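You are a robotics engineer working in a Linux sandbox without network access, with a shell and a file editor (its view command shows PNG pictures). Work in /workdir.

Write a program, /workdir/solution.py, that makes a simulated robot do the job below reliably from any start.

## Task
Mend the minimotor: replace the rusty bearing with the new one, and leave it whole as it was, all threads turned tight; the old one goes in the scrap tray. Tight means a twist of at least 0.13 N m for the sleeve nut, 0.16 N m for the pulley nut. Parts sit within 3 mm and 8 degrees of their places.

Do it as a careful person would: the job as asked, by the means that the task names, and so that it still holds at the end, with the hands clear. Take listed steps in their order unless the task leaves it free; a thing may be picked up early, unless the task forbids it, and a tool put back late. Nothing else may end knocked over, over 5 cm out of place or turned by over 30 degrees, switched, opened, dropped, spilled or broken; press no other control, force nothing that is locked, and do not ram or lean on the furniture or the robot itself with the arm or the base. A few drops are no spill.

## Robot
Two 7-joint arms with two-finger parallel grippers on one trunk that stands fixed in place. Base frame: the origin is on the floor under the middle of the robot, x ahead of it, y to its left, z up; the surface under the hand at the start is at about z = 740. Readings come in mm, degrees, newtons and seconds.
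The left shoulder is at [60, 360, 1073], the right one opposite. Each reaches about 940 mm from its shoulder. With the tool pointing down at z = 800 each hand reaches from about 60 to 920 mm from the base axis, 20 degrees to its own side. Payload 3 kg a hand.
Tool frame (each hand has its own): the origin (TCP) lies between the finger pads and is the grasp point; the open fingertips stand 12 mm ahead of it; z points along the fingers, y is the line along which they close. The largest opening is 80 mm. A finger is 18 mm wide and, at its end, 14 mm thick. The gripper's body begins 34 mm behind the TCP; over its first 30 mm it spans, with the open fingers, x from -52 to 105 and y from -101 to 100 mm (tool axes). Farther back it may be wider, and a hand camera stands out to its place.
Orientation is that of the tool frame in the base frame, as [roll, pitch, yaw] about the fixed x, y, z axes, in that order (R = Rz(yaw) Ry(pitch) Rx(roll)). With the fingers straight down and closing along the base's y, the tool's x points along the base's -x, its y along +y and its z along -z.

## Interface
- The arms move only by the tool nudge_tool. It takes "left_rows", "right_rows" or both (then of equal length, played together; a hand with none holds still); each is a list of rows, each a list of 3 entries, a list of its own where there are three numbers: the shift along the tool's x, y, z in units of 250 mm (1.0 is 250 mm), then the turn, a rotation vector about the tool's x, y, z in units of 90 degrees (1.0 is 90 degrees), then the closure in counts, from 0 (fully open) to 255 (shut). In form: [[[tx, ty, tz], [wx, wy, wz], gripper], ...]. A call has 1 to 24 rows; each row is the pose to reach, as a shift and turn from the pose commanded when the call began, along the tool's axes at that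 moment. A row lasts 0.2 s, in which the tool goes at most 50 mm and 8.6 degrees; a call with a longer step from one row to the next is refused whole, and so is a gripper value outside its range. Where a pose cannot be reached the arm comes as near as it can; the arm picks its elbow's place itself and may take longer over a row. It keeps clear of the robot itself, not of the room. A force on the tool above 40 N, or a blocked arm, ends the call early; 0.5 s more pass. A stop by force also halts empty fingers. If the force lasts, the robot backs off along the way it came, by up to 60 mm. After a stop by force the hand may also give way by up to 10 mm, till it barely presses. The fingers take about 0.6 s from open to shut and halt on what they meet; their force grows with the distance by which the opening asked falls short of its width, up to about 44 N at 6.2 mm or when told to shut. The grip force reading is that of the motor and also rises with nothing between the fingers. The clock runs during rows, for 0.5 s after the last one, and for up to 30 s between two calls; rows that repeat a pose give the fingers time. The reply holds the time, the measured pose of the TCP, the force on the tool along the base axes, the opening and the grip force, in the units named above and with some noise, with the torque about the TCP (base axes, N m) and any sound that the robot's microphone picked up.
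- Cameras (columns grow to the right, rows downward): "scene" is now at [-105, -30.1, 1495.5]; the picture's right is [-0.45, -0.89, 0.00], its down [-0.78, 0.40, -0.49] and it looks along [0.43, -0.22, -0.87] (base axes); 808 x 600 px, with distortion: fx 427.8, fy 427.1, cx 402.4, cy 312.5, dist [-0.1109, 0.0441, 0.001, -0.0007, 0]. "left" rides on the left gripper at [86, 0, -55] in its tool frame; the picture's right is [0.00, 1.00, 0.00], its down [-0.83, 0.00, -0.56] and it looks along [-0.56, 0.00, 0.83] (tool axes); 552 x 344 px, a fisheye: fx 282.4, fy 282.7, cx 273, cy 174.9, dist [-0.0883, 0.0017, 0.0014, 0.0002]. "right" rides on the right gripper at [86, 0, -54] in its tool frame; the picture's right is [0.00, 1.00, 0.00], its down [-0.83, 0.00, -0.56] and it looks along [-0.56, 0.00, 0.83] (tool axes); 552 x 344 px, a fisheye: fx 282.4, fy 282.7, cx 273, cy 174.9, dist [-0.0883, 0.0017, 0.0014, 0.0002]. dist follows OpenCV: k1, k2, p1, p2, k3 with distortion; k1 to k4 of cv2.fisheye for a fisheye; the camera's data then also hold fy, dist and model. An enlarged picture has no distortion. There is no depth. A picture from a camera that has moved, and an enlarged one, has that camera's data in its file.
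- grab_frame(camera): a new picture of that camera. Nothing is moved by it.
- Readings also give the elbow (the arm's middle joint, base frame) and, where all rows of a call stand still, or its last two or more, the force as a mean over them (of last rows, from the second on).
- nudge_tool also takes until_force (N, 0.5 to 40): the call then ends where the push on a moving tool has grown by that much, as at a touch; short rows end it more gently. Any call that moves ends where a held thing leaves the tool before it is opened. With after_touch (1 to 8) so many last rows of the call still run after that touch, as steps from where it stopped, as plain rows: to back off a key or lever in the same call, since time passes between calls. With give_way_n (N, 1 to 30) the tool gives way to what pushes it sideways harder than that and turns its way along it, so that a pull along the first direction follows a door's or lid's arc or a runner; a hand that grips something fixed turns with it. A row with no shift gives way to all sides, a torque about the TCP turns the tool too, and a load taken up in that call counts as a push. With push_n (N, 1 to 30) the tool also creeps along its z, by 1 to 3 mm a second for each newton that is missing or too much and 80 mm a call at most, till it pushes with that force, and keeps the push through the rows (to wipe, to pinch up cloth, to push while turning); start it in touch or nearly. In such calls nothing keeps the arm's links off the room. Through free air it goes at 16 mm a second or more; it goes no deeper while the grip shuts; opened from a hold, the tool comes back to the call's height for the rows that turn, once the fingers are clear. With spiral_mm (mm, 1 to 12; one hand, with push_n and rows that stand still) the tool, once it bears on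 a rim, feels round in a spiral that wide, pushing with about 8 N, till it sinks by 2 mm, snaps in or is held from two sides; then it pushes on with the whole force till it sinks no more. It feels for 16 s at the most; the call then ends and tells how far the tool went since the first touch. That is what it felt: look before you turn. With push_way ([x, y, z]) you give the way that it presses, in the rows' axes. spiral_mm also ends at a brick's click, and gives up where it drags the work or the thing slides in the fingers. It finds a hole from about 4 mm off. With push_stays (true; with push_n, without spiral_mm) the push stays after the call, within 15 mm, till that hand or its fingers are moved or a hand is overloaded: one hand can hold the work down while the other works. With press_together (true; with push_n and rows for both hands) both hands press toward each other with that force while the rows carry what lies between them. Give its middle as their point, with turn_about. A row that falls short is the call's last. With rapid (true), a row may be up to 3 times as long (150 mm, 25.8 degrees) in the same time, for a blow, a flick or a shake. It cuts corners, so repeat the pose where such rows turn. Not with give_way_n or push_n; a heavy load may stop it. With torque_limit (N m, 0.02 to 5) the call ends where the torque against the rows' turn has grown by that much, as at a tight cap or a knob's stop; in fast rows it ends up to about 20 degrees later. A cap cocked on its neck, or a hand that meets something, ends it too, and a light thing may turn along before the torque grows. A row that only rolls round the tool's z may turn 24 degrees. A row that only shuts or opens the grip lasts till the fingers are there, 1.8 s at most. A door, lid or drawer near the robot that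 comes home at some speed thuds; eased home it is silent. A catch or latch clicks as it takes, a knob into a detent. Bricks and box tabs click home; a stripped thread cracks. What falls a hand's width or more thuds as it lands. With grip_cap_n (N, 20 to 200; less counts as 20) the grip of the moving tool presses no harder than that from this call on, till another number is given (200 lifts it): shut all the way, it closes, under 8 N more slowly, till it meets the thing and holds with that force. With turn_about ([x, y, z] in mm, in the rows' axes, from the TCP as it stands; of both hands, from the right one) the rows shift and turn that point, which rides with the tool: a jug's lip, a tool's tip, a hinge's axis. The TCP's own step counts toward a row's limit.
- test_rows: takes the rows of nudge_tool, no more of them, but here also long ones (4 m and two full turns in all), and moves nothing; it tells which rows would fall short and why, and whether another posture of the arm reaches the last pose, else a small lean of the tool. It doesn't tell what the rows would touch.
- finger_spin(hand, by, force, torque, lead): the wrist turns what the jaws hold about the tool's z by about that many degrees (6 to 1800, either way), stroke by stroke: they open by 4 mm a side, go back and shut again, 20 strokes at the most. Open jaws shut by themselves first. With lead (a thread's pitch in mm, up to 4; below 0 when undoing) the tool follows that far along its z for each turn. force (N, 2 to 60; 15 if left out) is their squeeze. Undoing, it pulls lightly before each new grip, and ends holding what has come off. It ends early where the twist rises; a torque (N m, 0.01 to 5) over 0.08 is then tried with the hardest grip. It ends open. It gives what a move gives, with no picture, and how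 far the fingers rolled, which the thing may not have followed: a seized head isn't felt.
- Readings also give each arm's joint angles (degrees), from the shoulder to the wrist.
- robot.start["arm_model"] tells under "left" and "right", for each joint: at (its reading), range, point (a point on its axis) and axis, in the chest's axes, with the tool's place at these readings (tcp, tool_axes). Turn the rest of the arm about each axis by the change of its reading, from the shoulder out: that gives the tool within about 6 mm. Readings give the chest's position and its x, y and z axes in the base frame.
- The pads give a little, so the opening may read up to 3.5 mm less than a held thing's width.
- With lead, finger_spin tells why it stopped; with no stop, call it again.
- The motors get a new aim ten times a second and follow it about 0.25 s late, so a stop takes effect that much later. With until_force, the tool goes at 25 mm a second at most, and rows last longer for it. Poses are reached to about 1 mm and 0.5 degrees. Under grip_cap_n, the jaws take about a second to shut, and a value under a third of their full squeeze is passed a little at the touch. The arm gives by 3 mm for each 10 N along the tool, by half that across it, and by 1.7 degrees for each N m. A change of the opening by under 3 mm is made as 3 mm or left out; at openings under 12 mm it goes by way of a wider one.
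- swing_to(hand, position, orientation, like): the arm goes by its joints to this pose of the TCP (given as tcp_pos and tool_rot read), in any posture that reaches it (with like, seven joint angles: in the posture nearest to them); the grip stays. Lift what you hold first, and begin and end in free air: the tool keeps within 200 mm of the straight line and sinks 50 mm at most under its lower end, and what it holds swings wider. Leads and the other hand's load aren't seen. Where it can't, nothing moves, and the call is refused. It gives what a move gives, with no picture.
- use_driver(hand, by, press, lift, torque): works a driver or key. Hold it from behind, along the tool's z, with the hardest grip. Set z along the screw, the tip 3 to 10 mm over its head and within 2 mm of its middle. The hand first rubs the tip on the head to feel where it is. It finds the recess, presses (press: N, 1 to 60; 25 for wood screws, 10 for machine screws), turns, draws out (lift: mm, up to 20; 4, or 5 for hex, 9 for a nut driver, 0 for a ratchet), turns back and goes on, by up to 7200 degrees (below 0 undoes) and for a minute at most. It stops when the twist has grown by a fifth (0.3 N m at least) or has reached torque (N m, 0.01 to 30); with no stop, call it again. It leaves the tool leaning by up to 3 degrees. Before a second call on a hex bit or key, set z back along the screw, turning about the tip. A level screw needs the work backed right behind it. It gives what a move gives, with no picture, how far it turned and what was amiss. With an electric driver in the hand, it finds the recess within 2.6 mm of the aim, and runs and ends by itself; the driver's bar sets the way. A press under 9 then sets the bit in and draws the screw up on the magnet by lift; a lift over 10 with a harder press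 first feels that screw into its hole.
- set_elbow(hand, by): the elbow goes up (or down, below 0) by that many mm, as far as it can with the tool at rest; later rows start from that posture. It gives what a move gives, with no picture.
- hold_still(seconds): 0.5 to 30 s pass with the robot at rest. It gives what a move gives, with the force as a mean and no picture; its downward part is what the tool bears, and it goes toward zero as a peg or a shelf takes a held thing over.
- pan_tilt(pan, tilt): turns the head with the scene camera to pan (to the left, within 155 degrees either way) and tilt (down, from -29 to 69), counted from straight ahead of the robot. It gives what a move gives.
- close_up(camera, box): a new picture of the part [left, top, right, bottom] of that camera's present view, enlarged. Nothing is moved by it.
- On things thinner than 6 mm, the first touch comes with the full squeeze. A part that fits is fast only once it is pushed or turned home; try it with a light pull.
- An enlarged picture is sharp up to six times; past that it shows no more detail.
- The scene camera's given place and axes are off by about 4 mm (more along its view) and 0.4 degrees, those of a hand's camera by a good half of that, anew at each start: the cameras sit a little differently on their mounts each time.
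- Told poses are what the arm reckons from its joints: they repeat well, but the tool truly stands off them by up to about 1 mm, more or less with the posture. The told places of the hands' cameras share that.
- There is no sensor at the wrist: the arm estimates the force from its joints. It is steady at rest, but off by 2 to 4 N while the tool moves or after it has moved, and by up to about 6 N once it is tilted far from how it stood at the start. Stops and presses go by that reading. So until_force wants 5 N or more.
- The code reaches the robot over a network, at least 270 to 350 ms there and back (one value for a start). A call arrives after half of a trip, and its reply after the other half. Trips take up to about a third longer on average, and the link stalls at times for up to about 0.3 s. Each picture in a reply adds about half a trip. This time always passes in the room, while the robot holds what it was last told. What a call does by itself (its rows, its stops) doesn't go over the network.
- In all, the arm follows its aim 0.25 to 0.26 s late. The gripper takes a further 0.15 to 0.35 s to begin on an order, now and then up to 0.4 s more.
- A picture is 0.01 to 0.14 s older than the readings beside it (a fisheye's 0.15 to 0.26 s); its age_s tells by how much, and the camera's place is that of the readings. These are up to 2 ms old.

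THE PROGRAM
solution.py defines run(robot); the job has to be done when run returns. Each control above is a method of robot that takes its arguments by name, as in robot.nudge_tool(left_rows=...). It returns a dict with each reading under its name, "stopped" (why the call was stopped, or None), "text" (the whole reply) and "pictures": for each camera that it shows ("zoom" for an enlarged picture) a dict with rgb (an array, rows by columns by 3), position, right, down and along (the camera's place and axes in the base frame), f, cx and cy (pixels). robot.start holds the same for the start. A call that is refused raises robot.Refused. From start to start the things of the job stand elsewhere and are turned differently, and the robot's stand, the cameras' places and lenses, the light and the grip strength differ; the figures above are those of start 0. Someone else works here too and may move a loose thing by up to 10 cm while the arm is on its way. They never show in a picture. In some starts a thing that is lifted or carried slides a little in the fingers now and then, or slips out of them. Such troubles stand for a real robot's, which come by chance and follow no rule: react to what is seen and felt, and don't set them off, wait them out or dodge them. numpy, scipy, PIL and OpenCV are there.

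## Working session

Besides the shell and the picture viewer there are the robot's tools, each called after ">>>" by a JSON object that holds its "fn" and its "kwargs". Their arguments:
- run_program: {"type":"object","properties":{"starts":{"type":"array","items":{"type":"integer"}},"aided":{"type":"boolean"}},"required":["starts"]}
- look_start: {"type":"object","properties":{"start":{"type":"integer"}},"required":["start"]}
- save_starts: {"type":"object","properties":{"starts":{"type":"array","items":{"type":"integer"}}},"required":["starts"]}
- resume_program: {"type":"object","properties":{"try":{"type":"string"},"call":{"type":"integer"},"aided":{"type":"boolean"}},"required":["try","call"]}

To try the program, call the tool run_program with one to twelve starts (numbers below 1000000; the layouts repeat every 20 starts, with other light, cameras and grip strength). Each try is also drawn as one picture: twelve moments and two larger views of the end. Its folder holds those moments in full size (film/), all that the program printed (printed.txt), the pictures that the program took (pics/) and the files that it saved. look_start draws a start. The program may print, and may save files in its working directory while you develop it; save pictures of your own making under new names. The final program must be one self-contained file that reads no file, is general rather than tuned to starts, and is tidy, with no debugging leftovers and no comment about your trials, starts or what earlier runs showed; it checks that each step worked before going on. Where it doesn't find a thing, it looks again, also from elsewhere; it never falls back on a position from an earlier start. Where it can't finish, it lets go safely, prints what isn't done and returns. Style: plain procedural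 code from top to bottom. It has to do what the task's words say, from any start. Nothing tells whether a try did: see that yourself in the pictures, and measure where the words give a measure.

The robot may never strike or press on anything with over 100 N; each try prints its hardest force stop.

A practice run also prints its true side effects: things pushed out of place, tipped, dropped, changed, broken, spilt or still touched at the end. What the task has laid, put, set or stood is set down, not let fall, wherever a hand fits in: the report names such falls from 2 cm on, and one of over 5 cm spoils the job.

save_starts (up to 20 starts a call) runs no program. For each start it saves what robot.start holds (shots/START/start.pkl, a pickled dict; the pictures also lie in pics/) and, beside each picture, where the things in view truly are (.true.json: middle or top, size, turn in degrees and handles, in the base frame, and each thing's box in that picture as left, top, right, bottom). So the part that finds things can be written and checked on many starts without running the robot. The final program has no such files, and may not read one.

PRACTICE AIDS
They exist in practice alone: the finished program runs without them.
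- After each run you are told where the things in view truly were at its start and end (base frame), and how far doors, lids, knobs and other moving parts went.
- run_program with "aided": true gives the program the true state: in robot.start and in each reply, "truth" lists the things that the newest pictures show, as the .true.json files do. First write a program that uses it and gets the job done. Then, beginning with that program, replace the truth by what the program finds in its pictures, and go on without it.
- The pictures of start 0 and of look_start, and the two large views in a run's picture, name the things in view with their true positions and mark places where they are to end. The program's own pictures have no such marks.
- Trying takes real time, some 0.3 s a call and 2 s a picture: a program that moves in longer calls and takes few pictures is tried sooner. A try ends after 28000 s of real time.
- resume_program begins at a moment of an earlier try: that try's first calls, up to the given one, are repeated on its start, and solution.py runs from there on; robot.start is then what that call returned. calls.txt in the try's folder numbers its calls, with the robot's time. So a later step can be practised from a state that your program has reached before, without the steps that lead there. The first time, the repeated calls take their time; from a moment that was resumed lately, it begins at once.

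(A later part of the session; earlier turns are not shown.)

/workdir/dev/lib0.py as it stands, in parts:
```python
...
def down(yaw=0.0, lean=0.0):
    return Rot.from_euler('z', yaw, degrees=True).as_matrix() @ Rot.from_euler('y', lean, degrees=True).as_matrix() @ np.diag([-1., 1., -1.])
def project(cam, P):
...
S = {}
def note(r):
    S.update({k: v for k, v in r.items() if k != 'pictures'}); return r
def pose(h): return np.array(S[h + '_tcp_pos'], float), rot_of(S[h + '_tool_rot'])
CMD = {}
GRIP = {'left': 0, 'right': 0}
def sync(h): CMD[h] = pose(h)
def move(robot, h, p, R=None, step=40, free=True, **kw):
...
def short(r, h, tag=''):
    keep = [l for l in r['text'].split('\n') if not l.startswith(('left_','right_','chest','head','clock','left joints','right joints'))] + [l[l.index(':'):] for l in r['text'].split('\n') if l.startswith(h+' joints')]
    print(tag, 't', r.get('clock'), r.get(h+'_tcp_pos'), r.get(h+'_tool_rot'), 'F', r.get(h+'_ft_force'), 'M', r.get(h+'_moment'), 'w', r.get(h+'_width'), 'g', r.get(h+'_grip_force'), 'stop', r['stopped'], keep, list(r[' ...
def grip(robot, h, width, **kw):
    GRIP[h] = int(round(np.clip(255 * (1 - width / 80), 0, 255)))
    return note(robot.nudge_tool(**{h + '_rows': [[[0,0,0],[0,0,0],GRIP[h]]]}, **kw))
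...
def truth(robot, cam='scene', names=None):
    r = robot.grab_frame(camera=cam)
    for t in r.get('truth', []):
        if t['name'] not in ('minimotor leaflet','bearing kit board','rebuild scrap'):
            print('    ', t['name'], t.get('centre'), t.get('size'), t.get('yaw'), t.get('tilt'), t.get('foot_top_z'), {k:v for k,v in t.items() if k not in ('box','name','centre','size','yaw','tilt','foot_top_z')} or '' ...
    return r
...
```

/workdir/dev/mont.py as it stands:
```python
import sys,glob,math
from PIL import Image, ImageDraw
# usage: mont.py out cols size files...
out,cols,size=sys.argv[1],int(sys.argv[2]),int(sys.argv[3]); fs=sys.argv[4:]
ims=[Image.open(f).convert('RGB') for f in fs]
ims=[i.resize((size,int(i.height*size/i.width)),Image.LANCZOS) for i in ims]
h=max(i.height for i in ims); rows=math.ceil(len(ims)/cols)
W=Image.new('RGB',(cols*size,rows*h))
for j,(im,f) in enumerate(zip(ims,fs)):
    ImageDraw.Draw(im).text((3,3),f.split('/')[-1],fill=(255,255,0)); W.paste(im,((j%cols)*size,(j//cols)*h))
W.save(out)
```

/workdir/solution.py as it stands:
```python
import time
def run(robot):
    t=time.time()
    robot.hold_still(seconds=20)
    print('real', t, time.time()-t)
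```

>>> {"fn": "run_program", "kwargs": {"starts": [0,1,2,3], "aided": true}}

```text
start 0: the program ran to its end; ended at 21 s after 1 calls; force stops 0; side effects: none; picture: runs/009_start0/film.png
truly, at the start (base frame, mm): end shield middle [455.0, -5.0, 871.0], turned -90.0 degrees; drive pulley middle [455.0, -5.0, 911.0], turned -90.0 degrees; new bearing middle [338.0, -190.0, 763.0], turned 171.0 degrees; sleeve nut middle [455.0, 40.0, 885.0], turned -90.0 degrees; sleeve nut middle [455.0, -50.0, 885.0], turned -90.0 degrees; pulley nut middle [455.0, -5.0, 931.0], turned -90.0 degrees; rebuild scrap top [450.0, -260.0, 761.0], turned -90.0 degrees; minimotor leaflet middle [742.0, -201.0, 873.0], turned -96.0 degrees; minimotor body middle [467.0, -5.0, 846.0], turned -90.0 degrees; scrap tray middle [450.0, -260.0, 768.0], turned -90.0 degrees; bearing kit board middle [445.0, -5.0, 763.0], turned -90.0 degrees
truly, at the end (base frame, mm): end shield middle [455.0, -5.0, 871.0], turned -90.0 degrees; drive pulley middle [455.0, -5.0, 911.0], turned -90.0 degrees; new bearing middle [338.0, -190.0, 763.0], turned 171.0 degrees; sleeve nut middle [455.0, 40.0, 885.0], turned -90.0 degrees; sleeve nut middle [455.0, -50.0, 885.0], turned -90.0 degrees; pulley nut middle [455.0, -5.0, 931.0], turned -90.0 degrees; rebuild scrap top [450.0, -260.0, 761.0], turned -90.0 degrees; minimotor leaflet middle [742.0, -201.0, 873.0], turned -96.0 degrees; minimotor body middle [467.0, -5.0, 846.0], turned -90.0 degrees; scrap tray middle [450.0, -260.0, 768.0], turned -90.0 degrees; bearing kit board middle [445.0, -5.0, 763.0], turned -90.0 degrees
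real 1798228555.5101433 12.05263376235962

start 1: the program ran to its end; ended at 21 s after 1 calls; force stops 0; side effects: none; picture: runs/009_start1/film.png
truly, at the start (base frame, mm): end shield middle [505.0, 45.0, 871.0], turned -90.0 degrees; drive pulley middle [505.0, 45.0, 911.0], turned -90.0 degrees; new bearing middle [430.0, -131.0, 763.0], turned 150.0 degrees; sleeve nut middle [505.0, 90.0, 885.0], turned -90.0 degrees; sleeve nut middle [505.0, 0.0, 885.0], turned -90.0 degrees; pulley nut middle [505.0, 45.0, 931.0], turned -90.0 degrees; rebuild scrap top [538.0, -117.0, 761.0], turned -175.0 degrees; scrap tray middle [538.0, -117.0, 768.0], turned -175.0 degrees; minimotor leaflet middle [799.0, -124.0, 873.0], turned -85.0 degrees; minimotor body middle [517.0, 45.0, 846.0], turned -90.0 degrees
truly, at the end (base frame, mm): end shield middle [505.0, 45.0, 871.0], turned -90.0 degrees; drive pulley middle [505.0, 45.0, 911.0], turned -90.0 degrees; new bearing middle [430.0, -131.0, 763.0], turned 150.0 degrees; sleeve nut middle [505.0, 90.0, 885.0], turned -90.0 degrees; sleeve nut middle [505.0, 0.0, 885.0], turned -90.0 degrees; pulley nut middle [505.0, 45.0, 931.0], turned -90.0 degrees; rebuild scrap top [538.0, -117.0, 761.0], turned -175.0 degrees; scrap tray middle [538.0, -117.0, 768.0], turned -175.0 degrees; minimotor leaflet middle [799.0, -124.0, 873.0], turned -85.0 degrees; minimotor body middle [517.0, 45.0, 846.0], turned -90.0 degrees
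real 1798228556.3961987 12.74560546875

start 2: the program ran to its end; ended at 21 s after 1 calls; force stops 0; side effects: none; picture: runs/009_start2/film.png
truly, at the start (base frame, mm): end shield middle [505.0, -5.0, 871.0], turned -90.0 degrees; drive pulley middle [505.0, -5.0, 911.0], turned -90.0 degrees; new bearing middle [416.0, -241.0, 763.0], turned 54.0 degrees; sleeve nut middle [505.0, 40.0, 885.0], turned -90.0 degrees; sleeve nut middle [505.0, -50.0, 885.0], turned -90.0 degrees; pulley nut middle [505.0, -5.0, 931.0], turned -90.0 degrees; rebuild scrap top [526.0, -187.0, 761.0], turned -178.0 degrees; scrap tray middle [526.0, -187.0, 768.0], turned -178.0 degrees; minimotor body middle [517.0, -5.0, 846.0], turned -90.0 degrees; minimotor leaflet middle [765.0, -208.0, 873.0], turned -91.0 degrees
truly, at the end (base frame, mm): end shield middle [505.0, -5.0, 871.0], turned -90.0 degrees; drive pulley middle [505.0, -5.0, 911.0], turned -90.0 degrees; new bearing middle [416.0, -241.0, 763.0], turned 54.0 degrees; sleeve nut middle [505.0, 40.0, 885.0], turned -90.0 degrees; sleeve nut middle [505.0, -50.0, 885.0], turned -90.0 degrees; pulley nut middle [505.0, -5.0, 931.0], turned -90.0 degrees; rebuild scrap top [526.0, -187.0, 761.0], turned -178.0 degrees; scrap tray middle [526.0, -187.0, 768.0], turned -178.0 degrees; minimotor body middle [517.0, -5.0, 846.0], turned -90.0 degrees; minimotor leaflet middle [765.0, -208.0, 873.0], turned -91.0 degrees
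real 1798228554.034241 11.937416553497314

start 3: the program ran to its end; ended at 21 s after 1 calls; force stops 0; side effects: none; picture: runs/009_start3/film.png
truly, at the start (base frame, mm): end shield middle [455.0, 95.0, 871.0], turned -90.0 degrees; drive pulley middle [455.0, 95.0, 911.0], turned -90.0 degrees; new bearing middle [331.0, -99.0, 763.0], turned 125.0 degrees; sleeve nut middle [455.0, 140.0, 885.0], turned -90.0 degrees; sleeve nut middle [455.0, 50.0, 885.0], turned -90.0 degrees; pulley nut middle [455.0, 95.0, 931.0], turned -90.0 degrees; rebuild scrap top [448.0, -103.0, 761.0], turned -1.0 degrees; scrap tray middle [448.0, -103.0, 768.0], turned -1.0 degrees; minimotor body middle [467.0, 95.0, 846.0], turned -90.0 degrees; minimotor leaflet middle [749.0, -3.0, 873.0], turned -82.0 degrees
truly, at the end (base frame, mm): end shield middle [455.0, 95.0, 871.0], turned -90.0 degrees; drive pulley middle [455.0, 95.0, 911.0], turned -90.0 degrees; new bearing middle [331.0, -99.0, 763.0], turned 125.0 degrees; sleeve nut middle [455.0, 140.0, 885.0], turned -90.0 degrees; sleeve nut middle [455.0, 50.0, 885.0], turned -90.0 degrees; pulley nut middle [455.0, 95.0, 931.0], turned -90.0 degrees; rebuild scrap top [448.0, -103.0, 761.0], turned -1.0 degrees; scrap tray middle [448.0, -103.0, 768.0], turned -1.0 degrees; minimotor body middle [467.0, 95.0, 846.0], turned -90.0 degrees; minimotor leaflet middle [749.0, -3.0, 873.0], turned -82.0 degrees
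real 1798228554.1481352 12.36990213394165
```

View /workdir/runs/008_start0/pics/027_zoom.png

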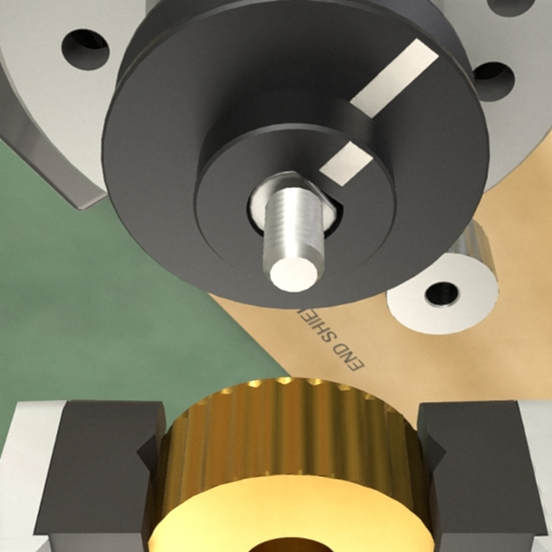

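```bash
cd /workdir
cat > dev/u.py <<'E'
import sys; sys.path.insert(0,'/workdir/dev')
from lib0 import *
def load(p):
    p=p.replace('.png',''); c=json.load(open(p+'.json'))
    c={k:(np.array(v) if isinstance(v,list) else v) for k,v in c.items()}
    c['rgb']=np.array(Image.open(p+'.png').convert('RGB')); return c
def ortho(cam,c,z,half,s):
    hx,hy=(half,half) if np.isscalar(half) else half
    gx=np.arange(-hx,hx+1e-6,1/s); gy=np.arange(-hy,hy+1e-6,1/s)
    Y,X=np.meshgrid(-gy,-gx)
    P=np.stack([X+c[0],Y+c[1],np.full_like(X,z)],-1)
    uv=project(cam,P.reshape(-1,3)).reshape(X.shape+(2,)).astype(np.float32)
    return cv2.remap(cam['rgb'],uv[...,0],uv[...,1],cv2.INTER_LINEAR)
E
python3 - <<'E'
import sys; sys.path.insert(0,'/workdir/dev')
from u import *
c=load('runs/002_start0/pics/007_zoom')
im=ortho(c,(445,155),757,(150,190),4)
for x in range(-140,141,20):
    r=int((150-(x+10))*4); cv2.line(im,(0,r),(12,r),(255,0,0)); cv2.putText(im,str(x),(14,r+4),0,0.4,(255,0,0))
for y in range(0,341,20):
    q=int((190-(y-5-155))*4); cv2.line(im,(q,0),(q,12),(255,0,0)); cv2.putText(im,str(y),(q-10,24),0,0.4,(255,0,0))
Image.fromarray(im).save('view/a.png')
E
```

```text
(no output)
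```

View /workdir/view/a.png

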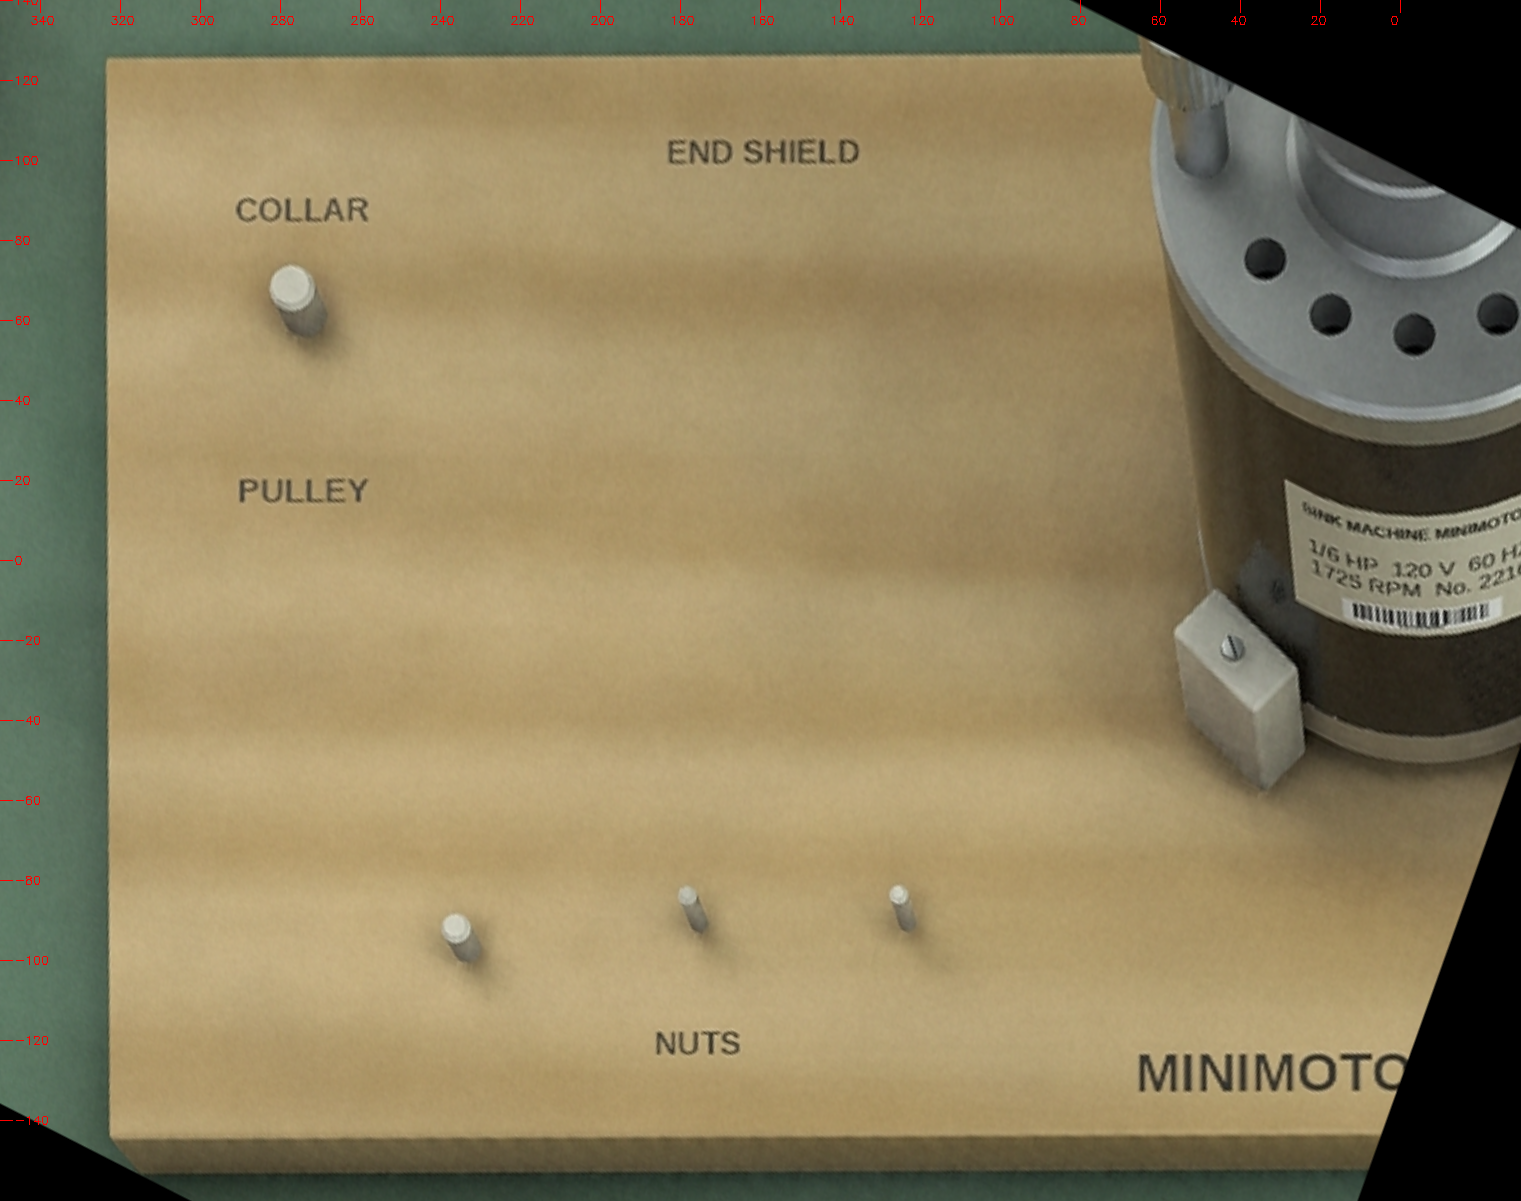

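```bash
cd /workdir; cat dev/lib0.py > solution.py; cat >> solution.py <<'E'

def run(robot):
    note(robot.start); h='left'
    short(move(robot, h, [455, -5, 1000], down(0)), h)
    short(grip(robot, h, 45), h)
    short(move(robot, h, [455, -5, 937.5], down(0)), h)
    short(grip(robot, h, 0), h)
    def tw(a):
        r = note(robot.nudge_tool(left_rows=[[[0,0,0],[0,0,a/90],255]]))
        print(a, r['left_tool_rot'][2], r['left_moment'], r['left_ft_force'], r['stopped'], [l for l in r['text'].split('\n') if 'sound' in l or 'heard' in l])
    for a in [0.5]*6+[1]*3+[2]*3+[5]*2: tw(a)
    truth(robot, h, ['pulley','body'])
    for a in [-0.5]*8+[-1]*3+[-2]*3+[-5]*6: tw(a)
    truth(robot, h, ['pulley','body'])
    for a in [5]*6+[2]*6: tw(a)
    truth(robot, h, ['pulley','body'])
    for rows in ([[[0,0,-0.1/250],[0,0,24/90],255]], [[[0,0,0],[0,0,24*(i+1)/90],255] for i in range(10)]):
        try: print(robot.test_rows(left_rows=rows)['text'])
        except robot.Refused as e: print('ref', e)
    try: short(robot.nudge_tool(left_rows=[[[0,0,-0.1/250],[0,0,-24/90],255]]), h)
    except robot.Refused as e: print('ref', e)
E
```

```text
(no output)
```

>>> {"fn": "run_program", "kwargs": {"starts": [0], "aided": true}}

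```text
start 0: the program ran to its end; ended at 59 s after 56 calls; force stops 0; side effects: rebuild top is still touched; picture: runs/010_start0/film.png
truly, at the start (base frame, mm): end shield middle [455.0, -5.0, 871.0], turned -90.0 degrees; drive pulley middle [455.0, -5.0, 911.0], turned -90.0 degrees; new bearing middle [338.0, -190.0, 763.0], turned 171.0 degrees; sleeve nut middle [455.0, 40.0, 885.0], turned -90.0 degrees; sleeve nut middle [455.0, -50.0, 885.0], turned -90.0 degrees; pulley nut middle [455.0, -5.0, 931.0], turned -90.0 degrees; rebuild scrap top [450.0, -260.0, 761.0], turned -90.0 degrees; minimotor leaflet middle [742.0, -201.0, 873.0], turned -96.0 degrees; minimotor body middle [467.0, -5.0, 846.0], turned -90.0 degrees; scrap tray middle [450.0, -260.0, 768.0], turned -90.0 degrees; bearing kit board middle [445.0, -5.0, 763.0], turned -90.0 degrees
truly, at the end (base frame, mm): end shield middle [455.0, -5.0, 871.0], turned -90.0 degrees; drive pulley middle [455.0, -5.0, 911.0], turned -90.0 degrees; new bearing middle [338.0, -190.0, 763.0], turned 171.0 degrees; sleeve nut middle [455.0, 40.0, 885.0], turned -90.0 degrees; sleeve nut middle [455.0, -50.0, 885.0], turned -90.0 degrees; pulley nut middle [455.0, -5.0, 932.0], turned -71.0 degrees; rebuild scrap top [450.0, -260.0, 761.0], turned -90.0 degrees; minimotor body middle [467.0, -5.0, 846.0], turned -90.0 degrees; bearing kit board middle [445.0, -5.0, 763.0], turned -90.0 degrees; scrap tray middle [450.0, -260.0, 768.0], turned -90.0 degrees; minimotor leaflet middle [742.0, -201.0, 873.0], turned -96.0 degrees
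  minimotor body [467.0, -5.0, 846.0] [112.0, 136.0, 179.0] -90.0 0 [757.0, 936.0] 
-0.5 158.8 [-0.03, 0.02, 0.21] [0.2, -0.6, 2.8] None []
-0.5 158.9 [-0.03, 0.02, -0.01] [0.4, -0.3, 2.8] None []
-0.5 159.2 [-0.03, -0.02, -0.16] [0.1, 0.1, 2.7] None []
-0.5 159.9 [-0.03, 0.03, -0.13] [-0.1, -0.3, 1.7] None []
-0.5 160.4 [-0.07, 0.0, -0.08] [-0.3, -0.1, 1.9] None []
-0.5 160.8 [0.05, 0.0, -0.06] [0.1, -1.0, 2.2] None []
-0.5 161.4 [0.07, 0.06, -0.01] [0.5, -0.9, 2.0] None []
-0.5 161.9 [0.0, 0.23, 0.0] [1.9, -0.3, 2.4] None []
-1 162.7 [0.0, 0.27, -0.08] [2.3, 0.5, 1.9] None []
-1 163.5 [0.04, 0.23, -0.17] [2.6, 0.2, 1.9] None []
-1 164.5 [0.12, 0.26, -0.32] [3.0, -0.9, 1.6] None []
-2 166.3 [0.0, -0.01, -0.36] [0.1, -0.5, 2.4] None []
-2 168.4 [-0.02, 0.01, -0.41] [0.9, 0.2, 1.9] None []
-2 170.3 [-0.02, 0.13, -0.32] [1.7, 0.3, 1.5] None []
-5 175.5 [-0.11, -0.02, -0.23] [0.8, 0.5, 2.1] None []
-5 -179.2 [0.07, 0.06, -0.08] [0.9, -0.5, 2.9] None []
-5 -174.2 [-0.12, 0.12, -0.15] [2.0, 0.4, 2.4] None []
-5 -168.9 [-0.17, 0.03, -0.01] [1.6, 0.1, 2.9] None []
-5 -164.3 [0.01, 0.01, -0.05] [1.1, -0.4, 1.0] None []
-5 -158.9 [0.07, -0.01, -0.06] [1.3, -0.3, 1.9] None []
     drive pulley [455.0, -5.0, 911.0] [56.0, 56.0, 24.0] -90.0 0 [899.0, 924.0] 
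     pulley nut [455.0, -5.0, 932.0] [28.0, 28.0, 14.0] -54.0 0 [925.0, 939.0] 
     minimotor body [467.0, -5.0, 846.0] [112.0, 136.0, 179.0] -90.0 0 [757.0, 936.0] 
5 -163.9 [0.1, -0.07, -0.02] [-2.4, 0.6, 3.4] None []
5 -168.9 [0.19, 0.0, 0.04] [0.5, -2.0, 0.7] None []
5 -173.7 [-0.06, 0.19, 0.07] [2.2, 0.1, 1.1] None []
5 -178.8 [0.02, 0.04, 0.11] [1.5, -0.1, 2.5] None []
5 176.4 [-0.02, 0.04, 0.23] [1.3, -0.2, 2.5] None []
5 171.4 [-0.01, 0.17, 0.39] [2.2, -0.5, 2.0] None []
2 169.5 [0.0, -0.05, 0.34] [0.5, -0.5, 1.7] None []
2 167.6 [0.07, -0.09, 0.34] [-0.1, -1.7, 2.1] None []
2 165.5 [-0.01, 0.15, 0.28] [1.7, -0.5, 2.3] None []
2 163.8 [-0.16, 0.11, 0.32] [1.7, -0.1, 1.9] None []
2 162.0 [0.0, 0.11, 0.51] [1.0, -1.2, 2.3] None []
2 159.9 [0.11, -0.06, 0.53] [0.3, -1.6, 0.8] None []
     drive pulley [455.0, -5.0, 911.0] [56.0, 56.0, 24.0] -90.0 1 [899.0, 924.0] 
     pulley nut [455.0, -5.0, 931.0] [28.0, 28.0, 14.0] -90.0 0 [924.0, 938.0] 
     minimotor body [467.0, -5.0, 846.0] [112.0, 136.0, 179.0] -90.0 0 [757.0, 936.0] 
every row is in reach
every row is in reach
 t 58.5 [455.0, -5.1, 937.3] [179.9, 0.0, -177.0] F [2.0, 0.1, 2.0] M [-0.05, 0.09, -0.15] w 26.6 g 43.7 stop None [': [260.0, -70.0]'] []
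```

```bash
cd /workdir; head -32 runs/010*/printed.txt
```

```text
 t 1.9 [454.7, -5.4, 1000.1] [179.8, 0.0, 180.0] F [1.9, -1.1, 2.4] M [0.11, 0.2, -0.03] w 80.0 g 0.0 stop None [': [250.0, -70.0]'] []
 t 3.6 [454.9, -5.5, 1000.1] [179.9, -0.1, 179.9] F [0.8, -0.2, 2.6] M [0.05, 0.1, 0.02] w 45.0 g 0.1 stop None [': [250.0, -70.0]'] []
 t 4.9 [455.5, -5.7, 938.1] [179.9, -0.1, 179.9] F [0.7, -1.2, 2.4] M [0.0, 0.0, 0.07] w 45.0 g 0.1 stop None [': [260.0, -70.0]'] []
 t 6.8 [454.8, -5.2, 937.3] [179.9, 0.0, 179.9] F [1.1, 0.0, 1.5] M [0.13, -0.01, 0.0] w 27.2 g 43.9 stop None [': [260.0, -70.0]'] []
0.5 179.8 [0.16, 0.07, 0.2] [-0.9, 0.4, 2.2] None []
0.5 179.2 [0.0, -0.02, 0.25] [-1.4, 2.0, 1.7] None []
0.5 179.1 [0.0, -0.03, 0.23] [-1.5, 2.0, 1.7] None []
0.5 178.6 [-0.09, 0.05, 0.28] [1.5, 0.5, 1.8] None []
0.5 178.0 [0.06, 0.11, 0.29] [1.8, -0.9, 1.3] None []
0.5 177.3 [-0.08, 0.1, 0.27] [1.1, -0.2, 2.2] None []
1 176.4 [0.03, 0.14, 0.23] [2.2, 0.0, 2.3] None []
1 175.2 [0.01, 0.1, 0.19] [1.8, -0.2, 1.9] None []
1 174.5 [0.08, 0.14, 0.18] [2.1, -0.7, 1.6] None []
2 172.2 [-0.17, 0.16, 0.1] [2.0, 1.3, 1.7] None []
2 170.3 [0.13, 0.24, 0.06] [2.9, -0.7, 1.7] None []
2 168.0 [0.04, -0.14, -0.11] [-0.6, -0.9, 2.1] None []
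5 163.6 [0.05, 0.26, 0.43] [2.3, -1.4, 0.2] None []
5 158.9 [-0.02, 0.02, 0.43] [0.3, -0.7, 2.7] None []
     drive pulley [455.0, -5.0, 911.0] [56.0, 56.0, 24.0] -90.0 0 [899.0, 924.0] 
     pulley nut [455.0, -5.0, 931.0] [28.0, 28.0, 14.0] -90.0 0 [924.0, 938.0] 
     minimotor body [467.0, -5.0, 846.0] [112.0, 136.0, 179.0] -90.0 0 [757.0, 936.0] 
-0.5 158.8 [-0.03, 0.02, 0.21] [0.2, -0.6, 2.8] None []
-0.5 158.9 [-0.03, 0.02, -0.01] [0.4, -0.3, 2.8] None []
-0.5 159.2 [-0.03, -0.02, -0.16] [0.1, 0.1, 2.7] None []
-0.5 159.9 [-0.03, 0.03, -0.13] [-0.1, -0.3, 1.7] None []
-0.5 160.4 [-0.07, 0.0, -0.08] [-0.3, -0.1, 1.9] None []
-0.5 160.8 [0.05, 0.0, -0.06] [0.1, -1.0, 2.2] None []
-0.5 161.4 [0.07, 0.06, -0.01] [0.5, -0.9, 2.0] None []
-0.5 161.9 [0.0, 0.23, 0.0] [1.9, -0.3, 2.4] None []
-1 162.7 [0.0, 0.27, -0.08] [2.3, 0.5, 1.9] None []
-1 163.5 [0.04, 0.23, -0.17] [2.6, 0.2, 1.9] None []
-1 164.5 [0.12, 0.26, -0.32] [3.0, -0.9, 1.6] None []
```

```bash
cd /workdir
cat >> dev/lib0.py <<'E'
YAW = {'left': 0.0, 'right': 0.0}
def cnt(w): return int(round(np.clip(255 * (1 - w / 80), 0, 255)))
def turn_to(robot, h, yaw):
    d = yaw - YAW[h]; n = int(np.ceil(abs(d) / 24))
    if n == 0: return
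    r = note(robot.nudge_tool(**{h + '_rows': [[[0,0,0],[0,0,-d*(i+1)/n/90],GRIP[h]] for i in range(n)]}))
    CMD[h] = (CMD[h][0], CMD[h][1] @ Rot.from_euler('z', -d, degrees=True).as_matrix()); YAW[h] = yaw
    return r
def go(robot, h, p, **kw): return move(robot, h, p, down(YAW[h]), **kw)
def strokes(robot, h, n, arc, pitch, wide, back_last=True, **kw):
    """arc>0 undoes"""
    rows = []; dz = 0.0; k = int(np.ceil(abs(arc) / 24)); a = 0
    for s in range(n):
        rows.append([[0,0,-dz/250],[0,0,0],255])
        for i in range(k):
            dz += pitch * arc / 360 / k
            rows.append([[0,0,-dz/250],[0,0,-arc*(i+1)/k/90],255])
        a = arc
        if back_last or s < n - 1:
            rows.append([[0,0,-dz/250],[0,0,-arc/90],cnt(wide)])
            for i in range(k): rows.append([[0,0,-dz/250],[0,0,-arc*(k-1-i)/k/90],cnt(wide)])
            a = 0
    r = note(robot.nudge_tool(**{h + '_rows': rows}, **kw)); GRIP[h] = rows[-1][2]
    CMD[h] = (CMD[h][0] + [0,0,dz], CMD[h][1] @ Rot.from_euler('z', -a, degrees=True).as_matrix()); YAW[h] += a
    short(r, h, 'strokes')
    if r['stopped']: sync(h)
    return r
def hcam(h):
    p, R = pose(h)
    return dict(position=p + R @ [86,0,-55], right=R[:,1], down=R @ [-0.8272,0,-0.5618], along=R @ [-0.5618,0,0.8272], f=282.4, fy=282.7, cx=273, cy=174.9, dist=[-0.0883,0.0017,0.0014,0.0002], model='fisheye')
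def snap(robot, h, P, half=60, tag=''):
    u, v = project(hcam(h), P)[0]
    u = np.clip(u, half, 552 - half); v = np.clip(v, half, 344 - half)
    r = robot.close_up(camera=h, box=[int(u - half), int(v - half), int(u + half), int(v + half)])
    z = dict(r['pictures']['zoom']); z['tcp'], z['R'] = pose(h); z['truth'] = r.get('truth'); z['width'] = S[h + '_width']
    pickle.dump(z, open(f'{tag}.pkl', 'wb')); return r
def find(robot, name):
    return [t for t in robot.start['truth'] if t['name'] == name]
E
cat dev/lib0.py > solution.py; cat >> solution.py <<'E'

def run(robot):
    note(robot.start); h='left'; sync(h)
    M = np.array(find(robot,'pulley nut')[0]['centre'][:2] + [0.0])
    at = lambda x,y,z: M + [x,y,z]
    go(robot, h, at(0,0,1050)); snap(robot,h,at(0,0,890),80,'cal0')
    for k,pg in enumerate([(-92,130),(-92,182),(-98,240),(60,280)]):
        go(robot, h, at(pg[0],pg[1],980 if k==0 else 860))
        if k==0: go(robot, h, at(pg[0]+20,pg[1]+20,860))
        snap(robot,h,at(*pg,765),46,f'peg{k}a')
        if k==0: go(robot, h, at(pg[0],pg[1]+50,860))
        if k>0: go(robot, h, at(pg[0],pg[1],800)); snap(robot,h,at(*pg,765),46,f'peg{k}b'); go(robot, h, at(pg[0],pg[1],860))
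    go(robot, h, at(60,280,1000)); go(robot, h, at(0,0,1000))
    go(robot, h, at(0,0,965))
    for k,y in enumerate((50,0,-90,-130,-214)):
        turn_to(robot,h,y); snap(robot,h,at(0,0,890),110,f'cal{k+1}')
    grip(robot,h,36)
    short(go(robot,h,at(0,0,937.5)),h)
    for i in range(9):
        strokes(robot,h,1,264,1.25,36,back_last=i<8)
        if i in (0,7,8): truth(robot,h,['pulley'])
    short(go(robot,h,CMD[h][0]+[0,0,4],free=False),h); truth(robot,h,['pulley'])
E
```

```text
(no output)
```

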